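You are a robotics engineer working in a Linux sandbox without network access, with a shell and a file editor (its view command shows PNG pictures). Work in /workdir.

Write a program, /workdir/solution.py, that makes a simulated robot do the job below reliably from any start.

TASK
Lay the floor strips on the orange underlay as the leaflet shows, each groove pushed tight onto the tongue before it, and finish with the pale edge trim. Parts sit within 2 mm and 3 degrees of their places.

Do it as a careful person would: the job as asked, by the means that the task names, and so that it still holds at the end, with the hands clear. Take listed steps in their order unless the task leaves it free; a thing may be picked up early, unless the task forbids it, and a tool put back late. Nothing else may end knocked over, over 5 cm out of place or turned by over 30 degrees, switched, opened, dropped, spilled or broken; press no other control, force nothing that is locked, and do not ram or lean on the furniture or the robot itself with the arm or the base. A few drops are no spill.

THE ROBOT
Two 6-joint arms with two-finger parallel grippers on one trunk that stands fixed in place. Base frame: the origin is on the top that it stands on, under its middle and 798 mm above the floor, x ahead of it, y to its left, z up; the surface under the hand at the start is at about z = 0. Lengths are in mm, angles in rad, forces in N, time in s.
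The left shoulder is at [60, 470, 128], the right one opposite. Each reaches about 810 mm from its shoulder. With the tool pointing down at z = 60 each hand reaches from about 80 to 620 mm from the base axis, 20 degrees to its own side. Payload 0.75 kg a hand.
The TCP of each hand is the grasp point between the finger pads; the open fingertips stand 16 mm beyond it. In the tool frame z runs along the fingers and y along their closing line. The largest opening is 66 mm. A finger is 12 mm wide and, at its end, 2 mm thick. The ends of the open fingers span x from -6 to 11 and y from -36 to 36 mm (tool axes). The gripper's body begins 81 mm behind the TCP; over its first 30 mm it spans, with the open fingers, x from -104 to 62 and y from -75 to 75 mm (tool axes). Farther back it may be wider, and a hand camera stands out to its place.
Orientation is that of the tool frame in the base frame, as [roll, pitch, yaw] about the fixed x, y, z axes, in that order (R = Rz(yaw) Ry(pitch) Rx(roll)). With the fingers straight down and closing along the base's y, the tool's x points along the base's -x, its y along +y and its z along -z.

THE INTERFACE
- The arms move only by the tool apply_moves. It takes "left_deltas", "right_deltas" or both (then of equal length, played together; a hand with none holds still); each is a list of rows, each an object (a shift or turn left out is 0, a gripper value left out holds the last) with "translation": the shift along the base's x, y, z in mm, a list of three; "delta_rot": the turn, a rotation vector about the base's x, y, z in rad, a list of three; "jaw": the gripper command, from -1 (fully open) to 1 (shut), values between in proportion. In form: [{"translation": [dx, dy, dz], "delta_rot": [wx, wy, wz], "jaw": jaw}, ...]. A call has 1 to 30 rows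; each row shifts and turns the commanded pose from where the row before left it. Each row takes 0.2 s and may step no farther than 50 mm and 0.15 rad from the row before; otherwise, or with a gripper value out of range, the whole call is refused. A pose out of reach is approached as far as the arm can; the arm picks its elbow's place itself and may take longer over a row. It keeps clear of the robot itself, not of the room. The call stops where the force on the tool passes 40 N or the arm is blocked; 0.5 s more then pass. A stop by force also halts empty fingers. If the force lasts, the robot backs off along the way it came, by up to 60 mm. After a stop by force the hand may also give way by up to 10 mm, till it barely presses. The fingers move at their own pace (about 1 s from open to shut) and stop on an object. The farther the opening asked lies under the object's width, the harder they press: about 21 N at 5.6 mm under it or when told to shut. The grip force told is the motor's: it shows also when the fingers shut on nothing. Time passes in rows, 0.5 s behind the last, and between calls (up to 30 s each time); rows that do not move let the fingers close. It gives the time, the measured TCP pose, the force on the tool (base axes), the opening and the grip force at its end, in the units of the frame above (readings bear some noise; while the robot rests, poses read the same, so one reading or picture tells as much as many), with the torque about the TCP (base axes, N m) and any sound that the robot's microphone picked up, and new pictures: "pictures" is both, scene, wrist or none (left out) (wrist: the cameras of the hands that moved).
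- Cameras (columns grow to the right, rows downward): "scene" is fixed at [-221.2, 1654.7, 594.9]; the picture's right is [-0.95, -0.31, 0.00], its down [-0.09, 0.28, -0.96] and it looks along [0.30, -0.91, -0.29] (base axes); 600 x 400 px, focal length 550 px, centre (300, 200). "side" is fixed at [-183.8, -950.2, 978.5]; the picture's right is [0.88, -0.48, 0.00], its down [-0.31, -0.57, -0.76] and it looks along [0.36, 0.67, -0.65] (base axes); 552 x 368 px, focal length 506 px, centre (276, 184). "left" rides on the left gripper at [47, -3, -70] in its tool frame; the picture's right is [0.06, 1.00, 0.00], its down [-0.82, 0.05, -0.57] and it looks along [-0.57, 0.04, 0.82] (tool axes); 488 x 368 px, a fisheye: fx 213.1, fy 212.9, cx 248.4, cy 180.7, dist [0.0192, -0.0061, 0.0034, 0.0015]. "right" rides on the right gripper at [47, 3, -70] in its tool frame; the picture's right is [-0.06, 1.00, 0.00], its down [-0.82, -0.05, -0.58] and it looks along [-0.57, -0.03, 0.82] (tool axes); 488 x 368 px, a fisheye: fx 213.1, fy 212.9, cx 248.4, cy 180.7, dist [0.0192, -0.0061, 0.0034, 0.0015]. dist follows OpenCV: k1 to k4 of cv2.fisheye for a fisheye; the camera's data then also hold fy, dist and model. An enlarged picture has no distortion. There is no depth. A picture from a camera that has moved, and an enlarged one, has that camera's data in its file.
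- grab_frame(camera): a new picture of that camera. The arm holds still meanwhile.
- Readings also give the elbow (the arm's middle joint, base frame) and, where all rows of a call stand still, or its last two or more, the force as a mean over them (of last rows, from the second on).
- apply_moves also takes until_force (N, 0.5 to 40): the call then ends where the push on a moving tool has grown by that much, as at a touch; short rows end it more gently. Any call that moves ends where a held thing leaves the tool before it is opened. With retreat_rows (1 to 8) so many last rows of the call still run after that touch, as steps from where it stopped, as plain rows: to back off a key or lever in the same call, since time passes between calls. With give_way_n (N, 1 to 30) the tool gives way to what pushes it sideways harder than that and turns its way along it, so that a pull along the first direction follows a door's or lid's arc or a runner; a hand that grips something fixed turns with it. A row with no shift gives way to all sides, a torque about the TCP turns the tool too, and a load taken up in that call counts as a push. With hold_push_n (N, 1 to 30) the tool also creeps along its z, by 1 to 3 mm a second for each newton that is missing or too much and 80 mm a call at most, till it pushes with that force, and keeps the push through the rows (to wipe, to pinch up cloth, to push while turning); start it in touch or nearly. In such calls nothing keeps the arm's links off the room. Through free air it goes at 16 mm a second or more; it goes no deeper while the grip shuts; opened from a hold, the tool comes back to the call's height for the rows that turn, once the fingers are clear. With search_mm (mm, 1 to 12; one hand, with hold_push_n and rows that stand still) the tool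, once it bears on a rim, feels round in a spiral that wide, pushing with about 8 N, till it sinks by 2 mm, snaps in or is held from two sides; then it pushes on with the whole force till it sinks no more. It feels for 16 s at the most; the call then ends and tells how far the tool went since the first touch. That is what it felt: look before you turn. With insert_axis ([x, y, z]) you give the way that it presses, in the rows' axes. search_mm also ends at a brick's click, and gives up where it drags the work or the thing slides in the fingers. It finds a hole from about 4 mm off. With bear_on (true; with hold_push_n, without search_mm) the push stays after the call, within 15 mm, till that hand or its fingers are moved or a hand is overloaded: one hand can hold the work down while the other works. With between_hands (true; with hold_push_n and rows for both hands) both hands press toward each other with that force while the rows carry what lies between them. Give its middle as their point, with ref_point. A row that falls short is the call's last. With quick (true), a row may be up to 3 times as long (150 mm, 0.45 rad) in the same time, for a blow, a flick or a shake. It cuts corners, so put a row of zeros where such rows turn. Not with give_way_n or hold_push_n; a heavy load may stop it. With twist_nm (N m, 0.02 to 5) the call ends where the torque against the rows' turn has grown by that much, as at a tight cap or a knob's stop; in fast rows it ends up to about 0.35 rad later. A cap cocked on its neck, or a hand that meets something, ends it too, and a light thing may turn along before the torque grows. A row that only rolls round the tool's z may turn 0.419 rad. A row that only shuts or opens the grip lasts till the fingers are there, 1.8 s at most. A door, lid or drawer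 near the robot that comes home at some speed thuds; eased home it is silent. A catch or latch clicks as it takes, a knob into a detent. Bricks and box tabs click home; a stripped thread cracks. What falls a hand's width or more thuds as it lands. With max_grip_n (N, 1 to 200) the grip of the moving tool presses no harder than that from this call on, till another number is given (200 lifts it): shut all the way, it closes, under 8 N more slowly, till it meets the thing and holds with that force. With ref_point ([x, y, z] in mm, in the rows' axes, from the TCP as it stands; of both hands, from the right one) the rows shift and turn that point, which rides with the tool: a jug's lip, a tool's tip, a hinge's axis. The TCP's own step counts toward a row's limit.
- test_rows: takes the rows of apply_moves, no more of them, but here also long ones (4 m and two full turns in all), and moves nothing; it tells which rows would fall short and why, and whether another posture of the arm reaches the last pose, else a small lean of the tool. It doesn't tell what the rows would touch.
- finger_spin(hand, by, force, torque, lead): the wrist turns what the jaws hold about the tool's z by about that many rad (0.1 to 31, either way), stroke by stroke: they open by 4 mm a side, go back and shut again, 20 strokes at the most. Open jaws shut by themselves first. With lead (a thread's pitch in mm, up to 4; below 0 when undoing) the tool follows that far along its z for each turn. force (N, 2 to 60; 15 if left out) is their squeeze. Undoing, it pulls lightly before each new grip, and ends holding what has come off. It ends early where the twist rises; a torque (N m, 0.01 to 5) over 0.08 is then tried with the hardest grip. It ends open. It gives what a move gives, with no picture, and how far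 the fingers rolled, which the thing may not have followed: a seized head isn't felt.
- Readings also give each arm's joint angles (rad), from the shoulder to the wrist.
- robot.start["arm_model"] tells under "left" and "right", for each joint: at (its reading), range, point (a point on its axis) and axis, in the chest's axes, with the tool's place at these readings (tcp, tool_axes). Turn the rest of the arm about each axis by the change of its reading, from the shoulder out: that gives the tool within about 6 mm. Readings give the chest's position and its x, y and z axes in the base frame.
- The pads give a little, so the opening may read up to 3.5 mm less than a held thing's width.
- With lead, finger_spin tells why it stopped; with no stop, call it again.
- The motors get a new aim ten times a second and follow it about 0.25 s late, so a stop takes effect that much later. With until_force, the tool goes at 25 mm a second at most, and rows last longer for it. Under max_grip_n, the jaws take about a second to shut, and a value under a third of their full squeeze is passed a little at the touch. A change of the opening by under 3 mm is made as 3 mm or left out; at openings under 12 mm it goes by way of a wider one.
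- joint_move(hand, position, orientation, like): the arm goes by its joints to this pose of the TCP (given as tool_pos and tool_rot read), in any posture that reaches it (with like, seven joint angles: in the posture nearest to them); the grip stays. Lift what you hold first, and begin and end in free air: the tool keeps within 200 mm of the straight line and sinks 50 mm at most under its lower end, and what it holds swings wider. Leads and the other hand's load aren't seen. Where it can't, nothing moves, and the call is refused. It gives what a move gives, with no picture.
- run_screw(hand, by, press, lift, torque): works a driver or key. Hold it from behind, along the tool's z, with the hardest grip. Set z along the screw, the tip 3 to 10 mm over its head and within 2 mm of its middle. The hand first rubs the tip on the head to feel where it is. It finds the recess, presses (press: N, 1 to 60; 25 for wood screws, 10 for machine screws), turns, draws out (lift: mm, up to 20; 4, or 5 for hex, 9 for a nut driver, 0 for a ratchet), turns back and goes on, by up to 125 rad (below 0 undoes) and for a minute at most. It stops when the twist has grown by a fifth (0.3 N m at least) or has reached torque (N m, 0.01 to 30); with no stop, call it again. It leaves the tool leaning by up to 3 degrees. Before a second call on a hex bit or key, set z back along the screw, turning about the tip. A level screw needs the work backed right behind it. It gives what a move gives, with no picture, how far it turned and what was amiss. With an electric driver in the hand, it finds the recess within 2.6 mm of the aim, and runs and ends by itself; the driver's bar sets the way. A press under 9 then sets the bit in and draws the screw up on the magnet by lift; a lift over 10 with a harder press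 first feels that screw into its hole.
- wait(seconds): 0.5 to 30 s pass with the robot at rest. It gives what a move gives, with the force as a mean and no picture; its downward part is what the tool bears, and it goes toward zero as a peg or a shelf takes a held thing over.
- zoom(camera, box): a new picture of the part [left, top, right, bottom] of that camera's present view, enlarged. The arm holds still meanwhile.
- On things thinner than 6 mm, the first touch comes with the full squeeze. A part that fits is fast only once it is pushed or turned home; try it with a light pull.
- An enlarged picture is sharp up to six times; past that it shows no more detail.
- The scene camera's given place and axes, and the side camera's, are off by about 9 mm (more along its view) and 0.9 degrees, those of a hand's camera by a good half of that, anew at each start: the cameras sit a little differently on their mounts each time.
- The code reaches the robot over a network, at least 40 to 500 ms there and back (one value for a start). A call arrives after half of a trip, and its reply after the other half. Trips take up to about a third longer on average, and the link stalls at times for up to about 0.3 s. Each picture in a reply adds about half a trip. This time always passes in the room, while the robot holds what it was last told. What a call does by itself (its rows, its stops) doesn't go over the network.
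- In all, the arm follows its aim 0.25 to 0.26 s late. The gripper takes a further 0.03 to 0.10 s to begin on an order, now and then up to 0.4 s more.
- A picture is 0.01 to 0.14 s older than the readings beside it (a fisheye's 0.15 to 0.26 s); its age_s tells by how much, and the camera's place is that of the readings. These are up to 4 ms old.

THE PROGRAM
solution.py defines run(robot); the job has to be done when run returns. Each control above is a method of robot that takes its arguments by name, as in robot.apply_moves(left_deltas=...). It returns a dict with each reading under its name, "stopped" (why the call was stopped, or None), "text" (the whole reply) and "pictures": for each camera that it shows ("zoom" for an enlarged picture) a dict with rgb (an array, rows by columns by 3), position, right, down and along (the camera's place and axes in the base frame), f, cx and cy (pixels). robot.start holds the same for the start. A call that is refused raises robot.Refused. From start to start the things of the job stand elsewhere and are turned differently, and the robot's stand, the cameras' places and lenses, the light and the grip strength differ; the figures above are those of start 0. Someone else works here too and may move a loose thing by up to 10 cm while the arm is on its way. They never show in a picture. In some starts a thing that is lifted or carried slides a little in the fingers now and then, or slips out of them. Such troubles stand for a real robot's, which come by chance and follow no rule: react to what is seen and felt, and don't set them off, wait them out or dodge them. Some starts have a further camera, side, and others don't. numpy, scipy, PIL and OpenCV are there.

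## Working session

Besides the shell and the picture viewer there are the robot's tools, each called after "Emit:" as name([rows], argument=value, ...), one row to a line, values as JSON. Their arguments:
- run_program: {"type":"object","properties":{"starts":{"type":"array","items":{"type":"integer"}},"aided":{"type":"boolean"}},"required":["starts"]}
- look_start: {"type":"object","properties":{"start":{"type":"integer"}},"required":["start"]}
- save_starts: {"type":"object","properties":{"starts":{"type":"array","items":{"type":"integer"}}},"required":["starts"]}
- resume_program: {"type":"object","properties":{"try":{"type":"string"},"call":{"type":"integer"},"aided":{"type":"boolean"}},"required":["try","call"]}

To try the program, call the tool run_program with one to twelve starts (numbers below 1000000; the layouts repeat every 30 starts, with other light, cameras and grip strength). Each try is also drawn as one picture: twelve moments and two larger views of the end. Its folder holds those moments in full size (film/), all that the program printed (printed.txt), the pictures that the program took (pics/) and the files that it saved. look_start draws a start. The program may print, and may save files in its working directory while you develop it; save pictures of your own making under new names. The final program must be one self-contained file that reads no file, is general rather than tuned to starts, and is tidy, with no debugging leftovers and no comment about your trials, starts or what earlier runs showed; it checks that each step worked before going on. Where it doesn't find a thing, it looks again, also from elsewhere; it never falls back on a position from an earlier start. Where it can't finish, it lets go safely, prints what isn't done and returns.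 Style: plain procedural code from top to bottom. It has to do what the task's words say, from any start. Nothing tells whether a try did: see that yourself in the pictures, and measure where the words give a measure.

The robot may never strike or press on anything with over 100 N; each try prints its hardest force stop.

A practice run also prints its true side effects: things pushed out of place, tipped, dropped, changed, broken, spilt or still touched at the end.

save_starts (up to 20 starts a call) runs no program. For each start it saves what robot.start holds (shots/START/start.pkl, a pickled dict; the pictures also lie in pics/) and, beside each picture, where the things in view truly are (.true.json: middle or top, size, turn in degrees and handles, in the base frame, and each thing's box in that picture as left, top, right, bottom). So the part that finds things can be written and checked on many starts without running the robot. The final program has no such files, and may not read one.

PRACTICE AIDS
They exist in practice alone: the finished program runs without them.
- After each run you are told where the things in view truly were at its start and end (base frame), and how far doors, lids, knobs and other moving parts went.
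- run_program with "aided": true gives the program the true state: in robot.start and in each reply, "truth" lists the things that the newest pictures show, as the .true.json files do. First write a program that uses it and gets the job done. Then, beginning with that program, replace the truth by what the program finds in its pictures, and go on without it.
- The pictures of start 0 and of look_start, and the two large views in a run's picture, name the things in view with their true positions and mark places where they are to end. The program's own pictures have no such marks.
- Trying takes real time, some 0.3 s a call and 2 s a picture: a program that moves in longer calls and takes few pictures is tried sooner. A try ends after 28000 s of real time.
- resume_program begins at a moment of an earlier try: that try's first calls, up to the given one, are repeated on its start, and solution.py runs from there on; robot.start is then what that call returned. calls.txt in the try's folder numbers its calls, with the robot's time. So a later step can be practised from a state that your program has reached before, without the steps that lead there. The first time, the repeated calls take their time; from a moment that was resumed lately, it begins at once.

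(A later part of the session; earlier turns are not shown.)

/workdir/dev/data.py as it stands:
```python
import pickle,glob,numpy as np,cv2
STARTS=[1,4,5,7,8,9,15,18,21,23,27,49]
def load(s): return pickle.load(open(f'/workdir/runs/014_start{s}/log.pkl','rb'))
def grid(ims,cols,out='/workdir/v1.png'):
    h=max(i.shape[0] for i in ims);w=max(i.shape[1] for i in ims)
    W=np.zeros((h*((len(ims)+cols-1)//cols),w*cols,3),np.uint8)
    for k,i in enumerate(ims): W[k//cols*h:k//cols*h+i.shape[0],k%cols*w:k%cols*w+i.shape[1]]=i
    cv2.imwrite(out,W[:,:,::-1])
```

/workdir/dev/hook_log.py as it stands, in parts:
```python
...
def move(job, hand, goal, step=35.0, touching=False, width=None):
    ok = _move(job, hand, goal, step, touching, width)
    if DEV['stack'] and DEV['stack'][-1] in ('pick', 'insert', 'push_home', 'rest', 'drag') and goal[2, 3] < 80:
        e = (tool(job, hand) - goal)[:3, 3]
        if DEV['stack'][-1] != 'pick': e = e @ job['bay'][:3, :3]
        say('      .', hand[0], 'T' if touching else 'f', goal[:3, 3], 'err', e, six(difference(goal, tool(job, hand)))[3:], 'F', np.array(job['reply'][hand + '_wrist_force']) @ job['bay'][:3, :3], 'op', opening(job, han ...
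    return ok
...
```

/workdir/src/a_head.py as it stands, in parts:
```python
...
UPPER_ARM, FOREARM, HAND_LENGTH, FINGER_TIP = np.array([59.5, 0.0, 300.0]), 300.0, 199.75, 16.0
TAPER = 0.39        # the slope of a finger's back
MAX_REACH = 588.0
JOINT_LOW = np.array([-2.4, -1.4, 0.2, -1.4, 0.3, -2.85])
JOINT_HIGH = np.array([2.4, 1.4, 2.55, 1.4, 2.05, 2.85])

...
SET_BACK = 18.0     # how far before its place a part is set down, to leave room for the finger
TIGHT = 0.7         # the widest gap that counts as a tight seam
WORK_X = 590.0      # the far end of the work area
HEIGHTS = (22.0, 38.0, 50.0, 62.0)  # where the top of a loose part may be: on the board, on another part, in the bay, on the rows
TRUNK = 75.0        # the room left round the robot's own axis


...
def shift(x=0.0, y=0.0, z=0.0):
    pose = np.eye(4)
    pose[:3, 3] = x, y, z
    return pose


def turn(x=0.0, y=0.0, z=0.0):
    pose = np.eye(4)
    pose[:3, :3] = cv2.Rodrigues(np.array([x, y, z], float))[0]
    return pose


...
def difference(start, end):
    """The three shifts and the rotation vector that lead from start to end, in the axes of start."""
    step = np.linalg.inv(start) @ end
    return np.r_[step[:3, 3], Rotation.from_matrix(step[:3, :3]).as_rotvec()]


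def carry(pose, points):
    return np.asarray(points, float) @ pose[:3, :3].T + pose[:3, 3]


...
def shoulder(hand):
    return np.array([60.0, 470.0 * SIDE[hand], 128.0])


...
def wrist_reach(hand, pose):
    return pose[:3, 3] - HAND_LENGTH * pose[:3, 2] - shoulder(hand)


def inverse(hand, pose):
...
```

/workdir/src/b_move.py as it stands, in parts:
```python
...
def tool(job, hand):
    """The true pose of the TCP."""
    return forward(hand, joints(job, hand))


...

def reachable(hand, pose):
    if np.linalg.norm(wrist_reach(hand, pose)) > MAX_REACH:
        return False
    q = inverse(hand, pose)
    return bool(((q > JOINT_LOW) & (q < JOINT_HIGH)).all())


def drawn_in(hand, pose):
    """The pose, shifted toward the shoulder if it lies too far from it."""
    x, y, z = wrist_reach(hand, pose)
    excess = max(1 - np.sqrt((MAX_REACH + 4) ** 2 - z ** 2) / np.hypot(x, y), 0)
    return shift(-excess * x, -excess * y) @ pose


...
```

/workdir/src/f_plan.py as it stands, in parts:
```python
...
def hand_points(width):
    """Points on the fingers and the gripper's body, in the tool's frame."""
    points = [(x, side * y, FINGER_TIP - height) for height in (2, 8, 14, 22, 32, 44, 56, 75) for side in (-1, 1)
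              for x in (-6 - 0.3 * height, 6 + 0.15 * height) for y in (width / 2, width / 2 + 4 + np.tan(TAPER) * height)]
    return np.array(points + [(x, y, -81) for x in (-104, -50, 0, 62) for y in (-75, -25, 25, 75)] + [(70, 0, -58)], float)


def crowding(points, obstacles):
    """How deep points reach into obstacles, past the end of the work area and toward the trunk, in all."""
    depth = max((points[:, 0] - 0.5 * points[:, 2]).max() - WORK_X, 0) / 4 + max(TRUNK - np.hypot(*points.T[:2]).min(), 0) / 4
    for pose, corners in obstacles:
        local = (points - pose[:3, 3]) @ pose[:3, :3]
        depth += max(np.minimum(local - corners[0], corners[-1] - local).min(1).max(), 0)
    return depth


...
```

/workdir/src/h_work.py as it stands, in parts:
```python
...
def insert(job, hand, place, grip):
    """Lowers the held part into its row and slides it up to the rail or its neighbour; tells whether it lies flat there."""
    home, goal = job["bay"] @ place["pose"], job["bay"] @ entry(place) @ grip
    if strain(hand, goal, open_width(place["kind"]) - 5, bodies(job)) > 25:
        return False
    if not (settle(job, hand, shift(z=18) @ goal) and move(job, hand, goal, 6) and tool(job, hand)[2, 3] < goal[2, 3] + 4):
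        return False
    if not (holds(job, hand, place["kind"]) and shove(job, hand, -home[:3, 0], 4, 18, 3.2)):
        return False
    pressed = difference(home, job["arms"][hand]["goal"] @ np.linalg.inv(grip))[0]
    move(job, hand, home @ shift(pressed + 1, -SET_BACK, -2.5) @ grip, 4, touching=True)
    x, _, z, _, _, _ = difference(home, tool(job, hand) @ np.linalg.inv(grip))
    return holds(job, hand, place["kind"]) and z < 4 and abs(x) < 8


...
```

```bash
cd /workdir && cat > dev/p1.py <<'EOF'
from lg import *
import re
out=pickle.load(open('/workdir/runs/018_start104/probe.pkl','rb'))
seen=0
D=[]
for hand,poses,txt in out:
    if 'body' in txt and seen<3: print(txt[:500]);seen+=1
    m=re.search(r"row (\d+): the arm would meet the robot's body",txt)
    other=re.search(r'row (\d+)',txt)
    k=int(m.group(1)) if m else None
    if other and not m: continue
    for i,p in enumerate(poses):
        if k is None or i<k-1: D.append((hand,p,0))
        elif i==k-1: D.append((hand,p,1))
print(len(D),sum(d[2] for d in D))
def arm(hand,p):
    q=inverse(hand,p);up=shift(*shoulder(hand))@turn(z=q[0])@turn(y=q[1]);el=(up@shift(*UPPER_ARM))[:3,3];w=p[:3,3]-HAND_LENGTH*p[:3,2]
    return el,w
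F=[]
for hand,p,b in D:
    el,w=arm(hand,p);fa=np.linspace(el,w,20);hp=carry(p,hand_points(66))
    F.append((np.hypot(*fa.T[:2]).min(),np.hypot(*w[:2]),np.hypot(*hp.T[:2]).min(),np.hypot(*p[:2,3]),b,hand=='left',*w,*p[:3,3]))
F=np.array(F)
import matplotlib
EOF
python3 dev/p1.py 2>&1 | grep -v -E 'Traceback|File|import|Module'; cat >> dev/p1.py <<'EOF'
EOF
sed -i 's/import matplotlib/np.set_printoptions(precision=0);B=F[F[:,4]==1];print(B[np.argsort(-B[:,0])][:25]);G=F[F[:,4]==0];print(G[np.argsort(G[:,0])][:10]);print(np.percentile(B[:,:4],[0,10,50,90,100],axis=0))/' dev/p1.py; python3 dev/p1.py | tail -42
```

```text
right hand would fall short: row 6, 7, 8, 9 (row 6: the arm would meet the robot's body; short by 4.0 mm and 0.017 rad; no clear posture reaches the last pose from here)
right hand would fall short: row 22, 23, 24 (row 22: the arm would meet the robot's body; short by 3.0 mm and 0.052 rad; no clear posture reaches the last pose from here; it does with the tool turned by [0.017, 0.244, -0.07] rad about the base axes)
right hand would fall short: row 6, 7 (row 6: the arm would meet the robot's body; short by 32.0 mm and 0.122 rad; no clear posture reaches the last pose from here; it does with the tool turned by [-0.017, 0.524, -0.017] rad about the base axes)
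6127 133
right hand would fall short: row 6, 7 (row 6: the arm would meet the robot's body; short by 32.0 mm and 0.122 rad; no clear posture reaches the last pose from here; it does with the tool turned by [-0.017, 0.524, -0.017] rad about the base axes)
6127 133
[[ 225.  225.  118.  198.    1.    0.  111. -196.  405.  138. -142.  215.]
 [ 223.  223.  139.  234.    1.    1.  110.  194.  332.  148.  181.  137.]
 [ 218.  218.  135.  228.    1.    0.  120. -182.  295.  137. -182.   96.]
 [ 202.  202.  102.  173.    1.    1.  123.  161.  367.  144.   95.  180.]
 [ 197.  197.  105.  195.    1.    0.  113. -161.  389.  155. -119.  199.]
 [ 195.  195.   79.  172.    1.    1.  104.  165.  373.  158.   67.  208.]
 [ 194.  194.  123.  233.    1.    1.  121.  151.  250.  188.  139.   62.]
 [ 190.  190.  100.  196.    1.    0.  103. -160.  322.  119. -156.  123.]
 [ 188.  188.   92.  225.    1.    1.  127.  139.  316.  167.  151.  121.]
 [ 187.  187.  149.  251.    1.    1.  100.  158.  311.  211.  137.  146.]
 [ 186.  186.   83.  178.    1.    0.  114. -146.  338.  137. -113.  143.]
 [ 185.  185.  105.  220.    1.    0.  125. -137.  297.  146. -164.  100.]
 [ 185.  185.  136.  237.    1.    1.  124.  137.  299.  180.  154.  108.]
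 [ 184.  184.  123.  213.    1.    1.  127.  132.  416.  172.  126.  222.]
 [ 177.  177.  124.  211.    1.    0.  130. -120.  432.  186. -100.  242.]
 [ 176.  176.  103.  201.    1.    0.  141. -106.  342.  148. -137.  145.]
 [ 171.  171.  106.  202.    1.    1.  122.  121.  424.  170.  109.  231.]
 [ 171.  171.   91.  183.    1.    0.  134. -105.  290.  174.  -57.  100.]
 [ 170.  170.  122.  216.    1.    0.  142.  -93.  409.  210.  -50.  226.]
 [ 169.  169.   92.  209.    1.    1.  144.   90.  402.  196.   72.  210.]
 [ 169.  169.   99.  184.    1.    0.  144.  -88.  291.  164.  -83.   93.]
 [ 169.  169.   29.  139.    1.    0.  149.  -78.  423.  134.  -39.  228.]
 [ 168.  168.  104.  230.    1.    1.  143.   87.  406.  199.  114.  217.]
 [ 167.  167.  167.  288.    1.    1.  125.  110.  281.  216.  191.  122.]
 [ 165.  203.  178.  291.    1.    0.  187.   77.  271.  223.  187.  108.]]
[[162. 174.  92. 212.   0.   0. 172.  25. 288. 212.  -3.  94.]
 [163. 168.  75. 172.   0.   0. 168.   4. 401. 143.  94. 225.]
 [163. 163.  66. 170.   0.   0. 159. -37. 364. 170.  -5. 167.]
 [163. 167. 109. 226.   0.   1. 167.   2. 391. 226.   9. 200.]
 [163. 176.  69. 159.   0.   0. 174.  28. 290. 152.  46.  93.]
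 [164. 184.  67. 161.   0.   1. 178. -46. 267. 158. -31.  69.]
 [164. 164. 109. 185.   0.   1. 159.  40. 358. 183.  26. 160.]
 [164. 187. 121. 209.   0.   1. 180. -51. 351. 209.  -6. 158.]
 [164. 165.  36. 162.   0.   0. 162. -26. 334. 158. -38. 135.]
 [165. 178.  59. 159.   0.   0. 175.  28. 282. 158. -16.  88.]]
[[130. 130.  28. 127.]
 [144. 148.  54. 154.]
 [157. 162.  93. 195.]
 [182. 188. 129. 233.]
 [225. 225. 178. 291.]]
```

```bash
cd /workdir && cat >> dev/p1.py <<'EOF'
print('----')
for k in (1,1.2,1.4,1.6,1.8,2.0):
  for mode in (0,1):
    g=[]
    for hand,p,b in D:
        el,w=arm(hand,p);fa=np.linspace(shoulder(hand),w,20)
        g.append(np.hypot(fa[:,0],fa[:,1]/k).min() if mode==0 else min(np.hypot(*fa.T[:2]).min(),np.hypot(w[0],w[1]/k)))
    g=np.array(g);b=F[:,4]==1
    print(k,mode,'blocked',np.percentile(g[b],[50,90,97,100]),'free',np.percentile(g[~b],[0,1,3]),(g[~b]<g[b].max()).mean().round(3).item())
EOF
python3 dev/p1.py | sed -n '/----/,$p'
```

```text
----
1 0 blocked [157. 182. 197. 225.] free [162. 171. 182.] 0.158
1 1 blocked [157. 182. 197. 225.] free [162. 171. 182.] 0.158
1.2 0 blocked [156. 166. 176. 197.] free [160. 168. 178.] 0.08
1.2 1 blocked [156. 166. 176. 197.] free [162. 169. 180.] 0.071
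1.4 0 blocked [153. 159. 162. 178.] free [159. 165. 175.] 0.039
1.4 1 blocked [155. 161. 165. 178.] free [160. 168. 178.] 0.03
1.6 0 blocked [151. 155. 159. 165.] free [156. 163. 171.] 0.016
1.6 1 blocked [153. 160. 164. 165.] free [157. 167. 176.] 0.006
1.8 0 blocked [147. 153. 155. 157.] free [154. 160. 167.] 0.004
1.8 1 blocked [152. 159. 161. 165.] free [155. 166. 175.] 0.008
2.0 0 blocked [145. 150. 152. 153.] free [151. 157. 164.] 0.003
2.0 1 blocked [151. 159. 161. 165.] free [153. 165. 174.] 0.01
```

```bash
cd /workdir && for r in 104 107; do grep -B2 '   insert' runs/017_start$r/out.txt | grep -v '^--' | sed -E 's/ +/ /g' | awk '{ if ($2=="insert") print $1,$3,$4,$5,$6,$(NF-3); else {sub(/.*err/,""); sub(/op.*/,""); printf "%s |", $0} }' | cut -c1-200; done
```

```text
 [ 4.5 0.3 -1.9] [-0.4 0.7 -0.1] F [ 19.5 -11.3 3. ]  | [3.5 0.4 2.9] [-0.2 0.6 -0. ] F [ 5.9 -2.3 14. ]  |t121 right {long [-70.0 69.5 True
 [ 4.9 -2.2 0.6] [0.1 0.4 0.8] F [13.8 7.7 -2.6]  | [ 3.9 -2.8 3.4] [0.2 0.7 0.6] F [ 0.5 -2.8 4.3]  |t166 left {long [-70.0 69.5 True
 [ 4.8 1.4 -0.4] [ 0.3 -0.8 0.2] F [13.1 -8.3 -0.5]  | [3.9 1.9 4.4] [-0.5 -0.5 -0. ] F [-1.2 2.7 4.2]  |t246 right {long [70.0 69.5 True
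 [ 4.4 -0.7 0.8] [-0.1 -0.5 0.2] F [11.8 5.6 -2.4]  | [ 3.2 -1.1 4.1] [-0.1 -0.7 -0. ] F [ 0.1 -0.1 8.9]  |t308 left {short [-105.0 24.5 True
 [ 3.8 1.2 -0.9] [-0.2 0.6 -0.1] F [14.8 -6.5 -0.1]  | [2.6 1.4 5.6] [ 0.2 0.1 -0. ] F [ 2.8 -0.3 16.5]  |t379 right {long [0.0 24.5 True
 [ 4.7 -2.8 3. ] [ 0.2 -0.6 0.8] F [19.2 7.1 -2.1]  | [ 5.1 -3.1 8.6] [-0.2 -1.6 0.5] F [-6.3 -7. 3.3]  |t454 left {short [105.0 24.5 False
 [ 4.9 -2.5 2.9] [ 0.2 -0.7 0.6] F [18.8 7. -3.2]  | [ 5.2 -2.7 8. ] [-0.2 -1.4 0.5] F [-5.9 -5.5 2.7]  |t469 left {short [105.0 24.5 False
 [ 4.9 -3.5 3.7] [ 0.1 -0.9 1. ] F [19.6 7.9 -1.4]  | [ 5.3 -2.2 9.8] [-0.2 -1.4 0.5] F [-3.7 -5.5 0.8]  |t486 left {short [105.0 24.5 False
 [3.8 2. 0.5] [-0. 0.2 0.4] F [10.6 -4.7 0.2]  | [3.2 2.7 3.4] [0.4 0.5 0.2] F [-0.7 4.2 3.6]  |t530 right {short [105.0 24.5 True
 [ 4.1 0.4 -1.3] [-0.4 0.9 0. ] F [19.1 -8.8 0. ]  | [3. 0.7 2.7] [-0. 0.4 0.1] F [-0.7 2.2 7.1]  |t604 right {long [-70.0 -20.5 True
 [5. 0.9 0.3] [ 0.3 -0.7 0.3] F [13.4 -5.8 0.3]  | [4.1 1.5 4.4] [-0.1 -0.7 0.2] F [1.9 0.8 4.5]  |t678 right {long [70.0 -20.5 True
 [4. 0.1 2.7] [-0.2 -1. 0.2] F [13. 5.1 -2.5]  | [ 2.8 -0.8 4.5] [-0.2 -1. 0.3] F [ 3.8 -0.7 5.9]  |t738 left {short [-105.0 -65.5 True
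 [3.7 0.8 0.2] [ 0.2 -0.5 -0.2] F [12.1 -3.9 2.1]  | [2.7 2.2 3.2] [-0.2 -0.3 -0. ] F [ 2.9 -0.2 16.9]  |t837 right {long [0.0 -65.5 True
 [ 3.5 -1.5 0.8] [ 0. -0.9 0.2] F [19. 5.1 -1.2]  | [ 3.6 -2.5 8.5] [ 0.2 -1.6 0.3] F [-4.5 -3.1 0.6]  |t903 left {short [105.0 -65.5 False
 [ 5.1 -2.5 3.3] [-0.1 -1. 0.8] F [23. 6. -2.4]  | [ 5.5 -4.2 7.8] [ 0. -1.7 1. ] F [-1.5 -3.3 -0.3]  |t922 left {short [105.0 -65.5 False
 [ 3.8 -1.3 2.1] [ 0. -0.9 0.2] F [17. 4.9 -1.9]  | [ 3.5 -2.7 4.6] [ 0.3 -1.1 0.6] F [-5.3 -4. 0.8]  |t938 left {short [105.0 -65.5 True
 [ 3.9 0.6 -0.6] [ 0.3 -0.8 0.4] F [11.2 -2.9 1.3]  | [3.6 1.6 3.8] [-0.2 -0.5 0.1] F [1.2 1.4 4.5]  |t984 right {short [105.0 -65.5 True
 [ 5.9 -1.8 1.8] [0.3 1.2 0.5] F [18.6 3.4 -1.4]  | [ 5.4 -2.3 5.2] [0.2 1.1 0.4] F [-1.1 -1.6 0.1]  |t1053 left {trim [0.0 -102.0 True
 [ 4.9 1.7 -0.1] [ 0.1 -0.6 0.1] F [18.4 -9.3 -0.2]  | [3.5 2.3 2.8] [-0.2 -0.2 -0.3] F [-3.6 5.1 6.6]  |t101 right {long [-70.0 69.5 True
 [ 5. 1.2 -0.1] [ 0.2 -0.4 0. ] F [12.8 -6.5 -0.2]  | [4.3 1.3 4.4] [-0.4 0. 0.2] F [-4.5 4.7 3.4]  |t158 right {long [70.0 69.5 True
 [ 4.6 -1.2 0.2] [-0.3 -0.8 0.2] F [12.4 7.1 -1.5]  | [ 3.5 -2. 2.8] [-0.4 -0.9 0.1] F [ 2.5 -1.2 9.4]  |t211 left {short [-105.0 24.5 True
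 [ 5.1 -0.1 -1.3] [ 0. -1. 0.] F [17.3 -8.5 1. ]  | [4. 2.1 3.7] [-0.3 -0.7 -0.2] F [ 2.9 -0.8 10.6]  |t266 right {long [0.0 24.5 True
 [ 4.1 -3.9 1. ] [ 0.2 -0.6 0.6] F [17.2 7.1 -1.7]  | [ 4.4 -4. 7.4] [-0.2 -1.3 0.5] F [-4.4 -5.3 0.9]  |t323 left {short [105.0 24.5 False
 [ 4.2 -2.4 2.1] [ 0.1 -0.8 0.7] F [16.7 7.5 -2.8]  | [ 4.5 -3.5 9.1] [-0. -1.2 0.3] F [-7.3 -5.2 1.8]  |t334 left {short [105.0 24.5 False
 [ 4.6 -3.2 2.8] [ 0.1 -1. 0.8] F [19.4 7.4 -1.3]  | [ 5.4 -4.9 8.7] [-0.2 -1.4 0.6] F [-6.6 -6.5 4.5]  |t347 left {short [105.0 24.5 False
 [3.9 2.5 0.2] [0.4 0.3 0.4] F [ 9. -4.9 1.6]  | [3.6 3.3 4.6] [0.6 0.3 0.3] F [-1.2 4.4 3.1]  |t381 right {short [105.0 24.5 True
 [ 4.9 1.5 -1. ] [-0.2 0.8 -0.1] F [17.7 -7.7 1.1]  | [3.9 1.3 3.3] [-0. 0.8 -0.3] F [ 0.8 1.1 10.6]  |t438 right {long [-70.0 -20.5 True
 [ 3.6 0.3 -0.7] [-0.1 -0.7 0.4] F [10.8 -4.9 0.7]  | [3. 1.1 4.5] [-0.2 -0.1 0.1] F [-0.6 1. 4.3]  |t498 right {long [70.0 -20.5 True
 [ 5.5 -1.2 0.1] [ 0. -1. -0.1] F [15.9 6.5 -3.9]  | [ 4.5 -1.6 3.8] [-0.1 -1.1 -0.1] F [5.4 1.5 7.2]  |t563 left {short [-105.0 -65.5 True
 [ 4.6 1.2 -1.3] [ 0.3 -0.8 0.1] F [18. -6.2 0.1]  | [3.3 2.2 3.5] [ 0.1 -0.7 0.1] F [ 6.5 -0.4 9.5]  |t644 right {long [0.0 -65.5 True
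 [ 4.3 -2.7 3.7] [-0.2 1. 0.4] F [18.4 4.6 -0.7]  | [ 4.3 -5.8 5.6] [-0.1 1.6 0.8] F [-2. -3.8 1.3]  |t699 left {short [105.0 -65.5 True
 [ 5.3 -0.6 1.7] [-0.1 -1. 0.3] F [14.6 2.9 -1.1]  | [ 4.9 -0.9 5.3] [ 0.1 -0.6 0.1] F [-6.6 -2.8 3.2]  |t763 left {trim [0.0 -102.0 True
```

```bash
cd /workdir && python3 - <<'EOF'
import re
def sub(f,a,b):
    s=open(f).read(); assert s.count(a)==1,(f,a,s.count(a)); open(f,'w').write(s.replace(a,b))
sub('src/b_move.py','''def reachable(hand, pose):
    if np.linalg.norm(wrist_reach(hand, pose)) > MAX_REACH:
        return False
''','''def trunk_room(hand, pose):
    """How far the arm stays outside the room that the robot keeps free round its trunk."""
    x, y, _ = (shoulder(hand) + np.linspace(0, wrist_reach(hand, pose), 20)).T
    return np.hypot(x, y / 1.8).min() - TRUNK


def reachable(hand, pose):
    if np.linalg.norm(wrist_reach(hand, pose)) > MAX_REACH or trunk_room(hand, pose) < 0:
        return False
''')
sub('src/b_move.py','''    """The pose, shifted toward the shoulder if it lies too far from it."""
''','''    """The pose, shifted forward if it lies too near the trunk, and toward the shoulder if it lies too far from that."""
    pose = shift(max(-trunk_room(hand, pose) - 2, 0)) @ pose
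''')
sub('src/a_head.py','''TRUNK = 75.0        # the room left round the robot's own axis
''','')
sub('src/a_head.py','''MAX_REACH = 588.0
''','''MAX_REACH = 588.0
TRUNK = 172.0       # how far before the robot's axis an arm has to stay
''')
sub('src/f_plan.py','''"""How deep points reach into obstacles, past the end of the work area and toward the trunk, in all."""
    depth = max((points[:, 0] - 0.5 * points[:, 2]).max() - WORK_X, 0) / 4 + max(TRUNK - np.hypot(*points.T[:2]).min(), 0) / 4
''','''"""How deep points reach into obstacles and past the ends of the work area, in all."""
    depth = max((points[:, 0] - 0.5 * points[:, 2]).max() - WORK_X[1], 0) / 4 + max(WORK_X[0] - points[:, 0].min(), 0) / 4
''')
sub('src/a_head.py','''WORK_X = 590.0      # the far end of the work area
''','''WORK_X = (75.0, 590.0)  # the near and the far end of the work area
''')
sub('src/h_work.py','''    move(job, hand, home @ shift(pressed + 1, -SET_BACK, -2.5) @ grip, 4, touching=True)
    x, _, z, _, _, _ = difference(home, tool(job, hand) @ np.linalg.inv(grip))
''','''    for ease, depth in ((1, 2.5), (2.5, 7), (3, 12)):
        move(job, hand, home @ shift(pressed + ease, -SET_BACK, -depth) @ grip, 4, touching=True)
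        x, _, z, _, _, _ = difference(home, tool(job, hand) @ np.linalg.inv(grip))
        if z < 3 or job["reply"][hand + "_wrist_force"][2] > 12:
            break
''')
EOF
dev/build.sh dev/hook_log.py; cat > dev/chk.py <<'EOF'
import sys,glob,re
for d in sorted(glob.glob('/workdir/runs/%s_start*'%sys.argv[1])):
    L=open(d+'/out.txt').read().split('\n');T=[l for l in L if '  . ' not in l]
    def n(f,r): return sum(1 for l in T if re.search(r' %s .*-> %s'%(f,r),l))
    print(d.split('/')[-1],T[-2][:24],'| laid',n('lay','\d'),'surv',n('survey',''),'exF',n('examine','False'),'planN',n('plan','None'),'pickN',n('pick','None'),'drop',n('hover','None'),'insF',n('insert','False'),'rest',n('rest',''),'rowF',n('lies_in_row','False'),'seamN',n('seam_gap','None'),'gap>',n('seam_gap','(0\.[7-9]|[1-9])'),'STOP',sum('STOP' in l for l in T),'bayF',sum('. bay' in l and 'False' in l for l in L),'TB' if any('Traceback' in l for l in L) else '')
EOF
python3 -W ignore dev/chk.py 017
```

```text
1322 solution.py
017_start104 t1089 END cpu 63.7566197 | laid 11 surv 3 exF 0 planN 0 pickN 0 drop 0 insF 5 rest 1 rowF 1 seamN 1 gap> 0 STOP 3 bayF 6 
017_start107 t785 END cpu 62.17682619 | laid 11 surv 3 exF 0 planN 0 pickN 1 drop 0 insF 3 rest 1 rowF 0 seamN 0 gap> 1 STOP 1 bayF 2 
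```

Emit:
run_program(starts=[120,121,122,123,124,125,126,127,128,129,130,131], aided=true)

```text
start 120: the program ran to its end; ended at 709 s after 548 calls; force stops 1, the hardest at 47 N; side effects: none; picture: runs/019_start120/film.png
truly, at the start (base frame, mm): sample bay middle [318.0, 24.0, 36.0], turned -82.0 degrees; long floor strip middle [290.0, -193.0, 17.0], turned -92.0 degrees; long floor strip middle [290.0, -273.0, 17.0], turned -89.0 degrees; short floor strip middle [298.0, 507.0, 8.0], turned 92.0 degrees; long floor strip middle [290.0, -353.0, 17.0], turned -89.0 degrees; short floor strip middle [304.0, 321.0, 17.0], turned 117.0 degrees; long floor strip middle [460.0, -193.0, 17.0], turned -89.0 degrees; long floor strip middle [460.0, -273.0, 17.0], turned -92.0 degrees; short floor strip middle [463.0, 335.0, 17.0], turned -3.0 degrees; long floor strip middle [457.0, -396.0, 17.0], turned 38.0 degrees; short floor strip middle [418.0, 433.0, 17.0], turned 87.0 degrees; pale edge trim middle [365.0, 225.0, 17.0], turned -90.0 degrees; grey work board middle [495.0, 20.0, 5.0], turned -90.0 degrees; leaflet middle [684.0, 20.0, 142.0], turned -90.0 degrees
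truly, at the end (base frame, mm): sample bay middle [318.0, 25.0, 36.0], turned -82.0 degrees; long floor strip middle [395.0, -34.0, 40.0], turned 8.0 degrees; long floor strip middle [340.0, 29.0, 40.0], turned 8.0 degrees; short floor strip middle [267.0, -88.0, 40.0], turned 8.0 degrees; long floor strip middle [306.0, -47.0, 40.0], turned 8.0 degrees; short floor strip middle [356.0, -77.0, 40.0], turned 8.0 degrees; long floor strip middle [251.0, 16.0, 40.0], turned 8.0 degrees; long floor strip middle [285.0, 91.0, 40.0], turned 8.0 degrees; short floor strip middle [325.0, 133.0, 40.0], turned 8.0 degrees; long floor strip middle [374.0, 105.0, 40.0], turned 8.0 degrees; short floor strip middle [236.0, 119.0, 40.0], turned 8.0 degrees; pale edge trim middle [218.0, 9.0, 40.0], turned 8.0 degrees

start 121: the program ran to its end; ended at 914 s after 648 calls; force stops 0; side effects: none; picture: runs/019_start121/film.png
truly, at the start (base frame, mm): sample bay middle [396.0, -2.0, 36.0], turned 179.0 degrees; long floor strip middle [290.0, -193.0, 17.0], turned -92.0 degrees; long floor strip middle [290.0, -273.0, 17.0], turned -89.0 degrees; short floor strip middle [389.0, 369.0, 17.0], turned -34.0 degrees; long floor strip middle [294.0, -406.0, 17.0], turned -157.0 degrees; short floor strip middle [284.0, 295.0, 17.0], turned 96.0 degrees; long floor strip middle [460.0, -193.0, 17.0], turned -89.0 degrees; long floor strip middle [478.0, -284.0, 17.0], turned -92.0 degrees; short floor strip middle [362.0, 476.0, 13.0], turned -8.0 degrees; long floor strip middle [465.0, -396.0, 17.0], turned 69.0 degrees; short floor strip middle [515.0, 324.0, 17.0], turned -173.0 degrees; pale edge trim middle [428.0, 188.0, 17.0], turned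 -90.0 degrees; grey work board middle [495.0, 20.0, 5.0], turned -90.0 degrees; leaflet middle [684.0, 20.0, 142.0], turned -90.0 degrees
truly, at the end (base frame, mm): sample bay middle [397.0, -2.0, 36.0], turned 179.0 degrees; long floor strip middle [328.0, 22.0, 40.0], turned -91.0 degrees; long floor strip middle [466.0, -71.0, 40.0], turned -91.0 degrees; short floor strip middle [294.0, 67.0, 40.0], turned -91.0 degrees; long floor strip middle [468.0, 19.0, 40.0], turned -91.0 degrees; short floor strip middle [292.0, -23.0, 40.0], turned -91.0 degrees; long floor strip middle [399.0, 65.0, 40.0], turned -91.0 degrees; long floor strip middle [397.0, -25.0, 40.0], turned -91.0 degrees; short floor strip middle [504.0, 64.0, 40.0], turned -91.0 degrees; long floor strip middle [326.0, -68.0, 40.0], turned -91.0 degrees; short floor strip middle [502.0, -26.0, 40.0], turned -91.0 degrees; pale edge trim middle [398.0, 99.0, 40.0], turned -91.0 degrees

start 122: the program ran to its end; ended at 965 s after 614 calls; force stops 0; side effects: none; picture: runs/019_start122/film.png
truly, at the start (base frame, mm): sample bay middle [351.0, -30.0, 36.0], turned -90.0 degrees; long floor strip middle [290.0, -243.0, 17.0], turned -92.0 degrees; long floor strip middle [290.0, -323.0, 17.0], turned -89.0 degrees; short floor strip middle [326.0, 257.0, 17.0], turned 56.0 degrees; long floor strip middle [279.0, -462.0, 16.0], turned 5.0 degrees; short floor strip middle [470.0, 248.0, 17.0], turned -70.0 degrees; long floor strip middle [460.0, -243.0, 17.0], turned -89.0 degrees; long floor strip middle [460.0, -323.0, 17.0], turned -92.0 degrees; short floor strip middle [446.0, 424.0, 13.0], turned 105.0 degrees; long floor strip middle [528.0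, -472.0, 14.0], turned -97.0 degrees; short floor strip middle [285.0, 391.0, 17.0], turned -38.0 degrees; pale edge trim middle [365.0, 175.0, 17.0], turned -90.0 degrees; grey work board middle [495.0, -30.0, 5.0], turned -90.0 degrees; leaflet middle [684.0, -30.0, 142.0], turned -90.0 degrees
truly, at the end (base frame, mm): sample bay middle [351.0, -29.0, 36.0], turned -90.0 degrees; long floor strip middle [329.0, 42.0, 40.0], turned 0.0 degrees; long floor strip middle [374.0, -28.0, 40.0], turned 0.0 degrees; short floor strip middle [374.0, -133.0, 40.0], turned 0.0 degrees; long floor strip middle [419.0, 42.0, 40.0], turned 0.0 degrees; short floor strip middle [284.0, 77.0, 40.0], turned 0.0 degrees; long floor strip middle [284.0, -28.0, 40.0], turned 0.0 degrees; long floor strip middle [419.0, -98.0, 40.0], turned 0.0 degrees; short floor strip middle [374.0, 77.0, 40.0], turned 0.0 degrees; long floor strip middle [329.0, -98.0, 40.0], turned 0.0 degrees; short floor strip middle [284.0, -135.0, 40.0], turned 0.0 degrees; pale edge trim middle [250.0, -30.0, 40.0], turned 0.0 degrees

start 123: the program ran to its end; ended at 788 s after 528 calls; force stops 2, the hardest at 44 N; side effects: none; picture: runs/019_start123/film.png
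truly, at the start (base frame, mm): sample bay middle [350.0, -80.0, 36.0], turned -90.0 degrees; long floor strip middle [290.0, -293.0, 17.0], turned -92.0 degrees; long floor strip middle [290.0, -373.0, 17.0], turned -89.0 degrees; short floor strip middle [295.0, 207.0, 17.0], turned -92.0 degrees; long floor strip middle [285.0, -470.0, 17.0], turned -116.0 degrees; short floor strip middle [298.0, 315.0, 17.0], turned -113.0 degrees; long floor strip middle [460.0, -293.0, 17.0], turned -89.0 degrees; long floor strip middle [503.0, -368.0, 17.0], turned 85.0 degrees; short floor strip middle [476.0, 205.0, 17.0], turned 122.0 degrees; long floor strip middle [435.0, -482.0, 17.0], turned 180.0 degrees; short floor strip middle [430.0, 313.0, 17.0], turned 151.0 degrees; pale edge trim middle [365.0, 125.0, 17.0], turned -90.0 degrees; grey work board middle [495.0, -80.0, 5.0], turned -90.0 degrees; leaflet middle [684.0, -80.0, 142.0], turned -90.0 degrees
truly, at the end (base frame, mm): sample bay middle [351.0, -79.0, 36.0], turned -90.0 degrees; long floor strip middle [284.0, -78.0, 40.0], turned 0.0 degrees; long floor strip middle [329.0, -149.0, 40.0], turned 0.0 degrees; short floor strip middle [284.0, -183.0, 40.0], turned 0.0 degrees; long floor strip middle [374.0, -79.0, 40.0], turned 0.0 degrees; short floor strip middle [374.0, -184.0, 40.0], turned 0.0 degrees; long floor strip middle [419.0, -8.0, 40.0], turned 0.0 degrees; long floor strip middle [329.0, -9.0, 40.0], turned 0.0 degrees; short floor strip middle [374.0, 27.0, 40.0], turned 0.0 degrees; long floor strip middle [419.0, -148.0, 40.0], turned 0.0 degrees; short floor strip middle [284.0, 27.0, 40.0], turned 0.0 degrees; pale edge trim middle [250.0, -79.0, 40.0], turned 0.0 degrees

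start 124: the program ran to its end; ended at 1639 s after 859 calls; force stops 0; side effects: none; picture: runs/019_start124/film.png
truly, at the start (base frame, mm): sample bay middle [375.0, -10.0, 36.0], turned -5.0 degrees; long floor strip middle [290.0, -243.0, 17.0], turned -92.0 degrees; long floor strip middle [290.0, -323.0, 17.0], turned -89.0 degrees; short floor strip middle [295.0, 257.0, 17.0], turned -92.0 degrees; long floor strip middle [292.0, -463.0, 16.0], turned 171.0 degrees; short floor strip middle [478.0, 392.0, 17.0], turned -27.0 degrees; long floor strip middle [460.0, -243.0, 17.0], turned -89.0 degrees; long floor strip middle [460.0, -323.0, 17.0], turned -92.0 degrees; short floor strip middle [493.0, 243.0, 17.0], turned 58.0 degrees; long floor strip middle [485.0, -470.0, 15.0], turned 47.0 degrees; short floor strip middle [371.0, 434.0, 9.0], turned 116.0 degrees; pale edge trim middle [365.0, 175.0, 17.0], turned -90.0 degrees; grey work board middle [495.0, -30.0, 5.0], turned -90.0 degrees; leaflet middle [684.0, -30.0, 142.0], turned -90.0 degrees
truly, at the end (base frame, mm): sample bay middle [375.0, -9.0, 36.0], turned -5.0 degrees; long floor strip middle [310.0, 64.0, 40.0], turned 85.0 degrees; long floor strip middle [376.0, 13.0, 40.0], turned 85.0 degrees; short floor strip middle [482.0, 5.0, 40.0], turned 85.0 degrees; long floor strip middle [443.0, -37.0, 40.0], turned 85.0 degrees; short floor strip middle [360.0, 143.0, 31.0], turned -95.0 degrees; long floor strip middle [450.0, 53.0, 40.0], turned 85.0 degrees; long floor strip middle [303.0, -26.0, 40.0], turned 85.0 degrees; short floor strip middle [271.0, 22.0, 40.0], turned 85.0 degrees; long floor strip middle [369.0, -76.0, 40.0], turned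 85.0 degrees; short floor strip middle [264.0, -68.0, 40.0], turned 86.0 degrees; pale edge trim middle [365.0, 175.0, 17.0], turned -90.0 degrees
Not done: the short part of row 4 is not in its place.
Not done: the trim part of row 5 is not in its place.

start 125: the program ran to its end; ended at 997 s after 619 calls; force stops 1, the hardest at 44 N; side effects: none; picture: runs/019_start125/film.png
truly, at the start (base frame, mm): sample bay middle [312.0, 46.0, 36.0], turned -83.0 degrees; long floor strip middle [290.0, -243.0, 17.0], turned -92.0 degrees; long floor strip middle [290.0, -323.0, 17.0], turned -88.0 degrees; short floor strip middle [319.0, 287.0, 17.0], turned -88.0 degrees; long floor strip middle [285.0, -462.0, 16.0], turned 147.0 degrees; short floor strip middle [335.0, 414.0, 14.0], turned 106.0 degrees; long floor strip middle [512.0, -203.0, 17.0], turned -9.0 degrees; long floor strip middle [460.0, -323.0, 17.0], turned -92.0 degrees; short floor strip middle [405.0, 257.0, 17.0], turned -88.0 degrees; long floor strip middle [486.0, -424.0, 17.0], turned 101.0 degrees; short floor strip middle [405.0, 337.0, 17.0], turned -88.0 degrees; pale edge trim middle [503.0, 280.0, 17.0], turned 5.0 degrees; grey work board middle [495.0, -30.0, 5.0], turned -90.0 degrees; leaflet middle [684.0, -30.0, 142.0], turned -90.0 degrees
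truly, at the end (base frame, mm): sample bay middle [312.0, 47.0, 36.0], turned -83.0 degrees; long floor strip middle [387.0, -14.0, 40.0], turned 7.0 degrees; long floor strip middle [281.0, 114.0, 40.0], turned 7.0 degrees; short floor strip middle [232.0, 144.0, 40.0], turned 7.0 degrees; long floor strip middle [245.0, 39.0, 40.0], turned 7.0 degrees; short floor strip middle [347.0, -54.0, 40.0], turned 7.0 degrees; long floor strip middle [334.0, 50.0, 40.0], turned 7.0 degrees; long floor strip middle [371.0, 125.0, 40.0], turned 7.0 degrees; short floor strip middle [258.0, -65.0, 40.0], turned 7.0 degrees; long floor strip middle [298.0, -25.0, 40.0], turned 7.0 degrees; short floor strip middle [322.0, 154.0, 40.0], turned 7.0 degrees; pale edge trim middle [211.0, 34.0, 40.0], turned 7.0 degrees

start 126: the program ran to its end; ended at 857 s after 494 calls; force stops 0; side effects: none; picture: runs/019_start126/film.png
truly, at the start (base frame, mm): sample bay middle [350.0, -30.0, 36.0], turned -90.0 degrees; long floor strip middle [290.0, -243.0, 17.0], turned -92.0 degrees; long floor strip middle [290.0, -323.0, 17.0], turned -89.0 degrees; short floor strip middle [295.0, 257.0, 17.0], turned -92.0 degrees; long floor strip middle [344.0, -427.0, 17.0], turned 48.0 degrees; short floor strip middle [345.0, 429.0, 12.0], turned -80.0 degrees; long floor strip middle [460.0, -243.0, 17.0], turned -89.0 degrees; long floor strip middle [460.0, -323.0, 17.0], turned -92.0 degrees; short floor strip middle [500.0, 256.0, 17.0], turned 116.0 degrees; long floor strip middle [482.0, -460.0, 17.0], turned 11.0 degrees; short floor strip middle [465.0, 391.0, 17.0], turned -161.0 degrees; pale edge trim middle [365.0, 175.0, 17.0], turned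 -90.0 degrees; grey work board middle [495.0, -30.0, 5.0], turned -90.0 degrees; leaflet middle [684.0, -30.0, 142.0], turned -90.0 degrees
truly, at the end (base frame, mm): sample bay middle [351.0, -29.0, 36.0], turned -90.0 degrees; long floor strip middle [282.0, -28.0, 40.0], turned -1.0 degrees; long floor strip middle [328.0, 42.0, 40.0], turned 0.0 degrees; short floor strip middle [373.0, -135.0, 40.0], turned 0.0 degrees; long floor strip middle [418.0, -99.0, 40.0], turned 0.0 degrees; short floor strip middle [374.0, 77.0, 40.0], turned 0.0 degrees; long floor strip middle [328.0, -98.0, 40.0], turned 0.0 degrees; long floor strip middle [373.0, -28.0, 40.0], turned 0.0 degrees; short floor strip middle [283.0, 77.0, 40.0], turned -1.0 degrees; long floor strip middle [419.0, 41.0, 40.0], turned 0.0 degrees; short floor strip middle [283.0, -135.0, 40.0], turned 0.0 degrees; pale edge trim middle [247.0, -30.0, 40.0], turned -1.0 degrees

start 127: the program ran to its end; ended at 1096 s after 594 calls; force stops 3, the hardest at 48 N; side effects: none; picture: runs/019_start127/film.png
truly, at the start (base frame, mm): sample bay middle [350.0, -30.0, 36.0], turned -90.0 degrees; long floor strip middle [290.0, -243.0, 17.0], turned -92.0 degrees; long floor strip middle [290.0, -323.0, 17.0], turned -89.0 degrees; short floor strip middle [284.0, 429.0, 13.0], turned -142.0 degrees; long floor strip middle [330.0, -454.0, 17.0], turned 1.0 degrees; short floor strip middle [293.0, 312.0, 17.0], turned -95.0 degrees; long floor strip middle [460.0, -243.0, 17.0], turned -89.0 degrees; long floor strip middle [460.0, -323.0, 17.0], turned -92.0 degrees; short floor strip middle [431.0, 469.0, 8.0], turned -48.0 degrees; long floor strip middle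 [455.0, -447.0, 17.0], turned -155.0 degrees; short floor strip middle [470.0, 263.0, 17.0], turned 167.0 degrees; pale edge trim middle [281.0, 226.0, 17.0], turned 83.0 degrees; grey work board middle [495.0, -30.0, 5.0], turned -90.0 degrees; leaflet middle [684.0, -30.0, 142.0], turned -90.0 degrees
truly, at the end (base frame, mm): sample bay middle [351.0, -29.0, 36.0], turned -90.0 degrees; long floor strip middle [284.0, -29.0, 40.0], turned 0.0 degrees; long floor strip middle [374.0, -29.0, 40.0], turned 0.0 degrees; short floor strip middle [283.0, -135.0, 40.0], turned 0.0 degrees; long floor strip middle [418.0, -99.0, 40.0], turned 0.0 degrees; short floor strip middle [284.0, 77.0, 40.0], turned 0.0 degrees; long floor strip middle [329.0, 41.0, 40.0], turned 0.0 degrees; long floor strip middle [419.0, 41.0, 40.0], turned 0.0 degrees; short floor strip middle [373.0, -135.0, 40.0], turned 0.0 degrees; long floor strip middle [328.0, -99.0, 40.0], turned 0.0 degrees; short floor strip middle [374.0, 76.0, 40.0], turned 0.0 degrees; pale edge trim middle [250.0, -30.0, 40.0], turned 0.0 degrees

start 128: the program ran to its end; ended at 981 s after 527 calls; force stops 0; side effects: none; picture: runs/019_start128/film.png
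truly, at the start (base frame, mm): sample bay middle [285.0, -24.0, 36.0], turned -5.0 degrees; long floor strip middle [290.0, -243.0, 17.0], turned -92.0 degrees; long floor strip middle [290.0, -323.0, 17.0], turned -89.0 degrees; short floor strip middle [295.0, 257.0, 17.0], turned -92.0 degrees; long floor strip middle [286.0, -454.0, 17.0], turned 152.0 degrees; short floor strip middle [337.0, 416.0, 13.0], turned -100.0 degrees; long floor strip middle [460.0, -243.0, 17.0], turned -89.0 degrees; long floor strip middle [460.0, -323.0, 17.0], turned -92.0 degrees; short floor strip middle [436.0, 252.0, 17.0], turned 176.0 degrees; long floor strip middle [516.0, -456.0, 17.0], turned -138.0 degrees; short floor strip middle [519.0, 245.0, 17.0], turned -136.0 degrees; pale edge trim middle [365.0, 175.0, 17.0], turned -90.0 degrees; grey work board middle [495.0, -30.0, 5.0], turned -90.0 degrees; leaflet middle [684.0, -30.0, 142.0], turned -90.0 degrees
truly, at the end (base frame, mm): sample bay middle [285.0, -23.0, 36.0], turned -5.0 degrees; long floor strip middle [286.0, 0.0, 40.0], turned 85.0 degrees; long floor strip middle [213.0, -39.0, 40.0], turned 85.0 degrees; short floor strip middle [391.0, -10.0, 40.0], turned 85.0 degrees; long floor strip middle [278.0, -90.0, 40.0], turned 85.0 degrees; short floor strip middle [383.0, -99.0, 40.0], turned 85.0 degrees; long floor strip middle [352.0, -51.0, 40.0], turned 85.0 degrees; long floor strip middle [220.0, 51.0, 40.0], turned 85.0 degrees; short floor strip middle [173.0, -80.0, 40.0], turned 85.0 degrees; long floor strip middle [360.0, 38.0, 40.0], turned 85.0 degrees; short floor strip middle [181.0, 9.0, 40.0], turned 85.0 degrees; pale edge trim middle [275.0, -124.0, 40.0], turned 85.0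 degrees

start 129: the program ran to its end; ended at 1192 s after 798 calls; force stops 0; side effects: none; picture: runs/019_start129/film.png
truly, at the start (base frame, mm): sample bay middle [293.0, -58.0, 36.0], turned -179.0 degrees; long floor strip middle [290.0, -243.0, 17.0], turned -92.0 degrees; long floor strip middle [290.0, -323.0, 17.0], turned -89.0 degrees; short floor strip middle [496.0, 256.0, 17.0], turned 41.0 degrees; long floor strip middle [290.0, -403.0, 17.0], turned -89.0 degrees; short floor strip middle [424.0, 397.0, 17.0], turned 24.0 degrees; long floor strip middle [460.0, -243.0, 17.0], turned -89.0 degrees; long floor strip middle [558.0, -354.0, 17.0], turned 99.0 degrees; short floor strip middle [325.0, 421.0, 13.0], turned 79.0 degrees; long floor strip middle [453.0, -462.0, 16.0], turned -113.0 degrees; short floor strip middle [395.0, 264.0, 17.0], turned -137.0 degrees; pale edge trim middle [365.0, 175.0, 17.0], turned -90.0 degrees; grey work board middle [495.0, -30.0, 5.0], turned -90.0 degrees; leaflet middle [684.0, -30.0, 142.0], turned -90.0 degrees
truly, at the end (base frame, mm): sample bay middle [294.0, -59.0, 36.0], turned -178.0 degrees; long floor strip middle [290.0, -243.0, 17.0], turned -92.0 degrees; long floor strip middle [366.0, -124.0, 40.0], turned -89.0 degrees; short floor strip middle [400.0, -78.0, 40.0], turned -88.0 degrees; long floor strip middle [290.0, -403.0, 17.0], turned -89.0 degrees; short floor strip middle [189.0, -84.0, 40.0], turned -88.0 degrees; long floor strip middle [460.0, -243.0, 17.0], turned -89.0 degrees; long floor strip middle [295.0, -80.0, 40.0], turned -89.0 degrees; short floor strip middle [370.0, 30.0, 40.0], turned 1.0 degrees; long floor strip middle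 [227.0, -128.0, 40.0], turned -88.0 degrees; short floor strip middle [395.0, 264.0, 17.0], turned -137.0 degrees; pale edge trim middle [365.0, 175.0, 17.0], turned -90.0 degrees
Not done: the short part of row 2 is not in its place.
Not done: the long part of row 3 is not in its place.
Not done: the long part of row 3 is not in its place.
Not done: the short part of row 4 is not in its place.
Not done: the long part of row 4 is not in its place.
Not done: the short part of row 4 is not in its place.
Not done: the trim part of row 5 is not in its place.

start 130: the program ran to its end; ended at 870 s after 603 calls; force stops 0; side effects: none; picture: runs/019_start130/film.png
truly, at the start (base frame, mm): sample bay middle [307.0, -58.0, 36.0], turned -6.0 degrees; long floor strip middle [288.0, -257.0, 17.0], turned 81.0 degrees; long floor strip middle [290.0, -373.0, 17.0], turned -89.0 degrees; short floor strip middle [295.0, 231.0, 17.0], turned -54.0 degrees; long floor strip middle [306.0, -502.0, 17.0], turned -45.0 degrees; short floor strip middle [316.0, 360.0, 15.0], turned 36.0 degrees; long floor strip middle [460.0, -293.0, 17.0], turned -89.0 degrees; long floor strip middle [460.0, -373.0, 17.0], turned -92.0 degrees; short floor strip middle [497.0, 259.0, 17.0], turned 22.0 degrees; long floor strip middle [460.0, -453.0, 17.0], turned -92.0 degrees; short floor strip middle [415.0, 383.0, 12.0], turned -146.0 degrees; pale edge trim middle [365.0, 125.0, 17.0], turned -90.0 degrees; grey work board middle [495.0, -80.0, 5.0], turned -90.0 degrees; leaflet middle [684.0, -80.0, 142.0], turned -90.0 degrees
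truly, at the end (base frame, mm): sample bay middle [307.0, -57.0, 36.0], turned -6.0 degrees; long floor strip middle [383.0, 3.0, 40.0], turned 84.0 degrees; long floor strip middle [374.0, -87.0, 40.0], turned 84.0 degrees; short floor strip middle [405.0, -135.0, 40.0], turned 84.0 degrees; long floor strip middle [299.0, -124.0, 40.0], turned 84.0 degrees; short floor strip middle [204.0, -24.0, 40.0], turned 84.0 degrees; long floor strip middle [243.0, 17.0, 40.0], turned 84.0 degrees; long floor strip middle [234.0, -72.0, 40.0], turned 84.0 degrees; short floor strip middle [195.0, -113.0, 40.0], turned 84.0 degrees; long floor strip middle [308.0, -35.0, 40.0], turned 84.0 degrees; short floor strip middle [414.0, -45.0, 40.0], turned 84.0 degrees; pale edge trim middle [297.0, -158.0, 40.0], turned 84.0 degrees; grey work board middle [495.0, -80.0, 5.0], turned -90.0 degrees

start 131: the program ran to its end; ended at 1099 s after 742 calls; force stops 0; side effects: none; picture: runs/019_start131/film.png
truly, at the start (base frame, mm): sample bay middle [291.0, -37.0, 36.0], turned 4.0 degrees; long floor strip middle [290.0, -243.0, 17.0], turned -92.0 degrees; long floor strip middle [290.0, -323.0, 17.0], turned -89.0 degrees; short floor strip middle [295.0, 282.0, 17.0], turned -92.0 degrees; long floor strip middle [335.0, -462.0, 16.0], turned -162.0 degrees; short floor strip middle [435.0, 423.0, 13.0], turned -172.0 degrees; long floor strip middle [460.0, -243.0, 17.0], turned -89.0 degrees; long floor strip middle [460.0, -323.0, 17.0], turned -92.0 degrees; short floor strip middle [322.0, 414.0, 13.0], turned -101.0 degrees; long floor strip middle [478.0, -419.0, 17.0], turned 99.0 degrees; short floor strip middle [468.0, 288.0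, 17.0], turned 150.0 degrees; pale edge trim middle [365.0, 175.0, 17.0], turned -90.0 degrees; grey work board middle [495.0, -30.0, 5.0], turned -90.0 degrees; leaflet middle [684.0, -30.0, 142.0], turned -90.0 degrees
truly, at the end (base frame, mm): sample bay middle [291.0, -34.0, 36.0], turned 3.0 degrees; long floor strip middle [290.0, -243.0, 17.0], turned -92.0 degrees; long floor strip middle [290.0, -323.0, 17.0], turned -89.0 degrees; short floor strip middle [295.0, 282.0, 17.0], turned -92.0 degrees; long floor strip middle [335.0, -462.0, 16.0], turned -162.0 degrees; short floor strip middle [217.0, -128.0, 40.0], turned 93.0 degrees; long floor strip middle [218.0, 29.0, 40.0], turned 93.0 degrees; long floor strip middle [541.0, -309.0, 17.0], turned -93.0 degrees; short floor strip middle [188.0, -18.0, 40.0], turned 93.0 degrees; long floor strip middle [358.0, 38.0, 40.0], turned 93.0 degrees; short floor strip middle [468.0, 288.0, 17.0], turned 150.0 degrees; pale edge trim middle [365.0, 175.0, 17.0], turned -90.0 degrees
Not done: the short part of row 2 is not in its place.
Not done: the long part of row 2 is not in its place.
Not done: the short part of row 2 is not in its place.
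Not done: the long part of row 3 is not in its place.
Not done: the long part of row 3 is not in its place.
Not done: the short part of row 4 is not in its place.
Not done: the long part of row 4 is not in its place.
Not done: the short part of row 4 is not in its place.
Not done: the trim part of row 5 is not in its place.
```

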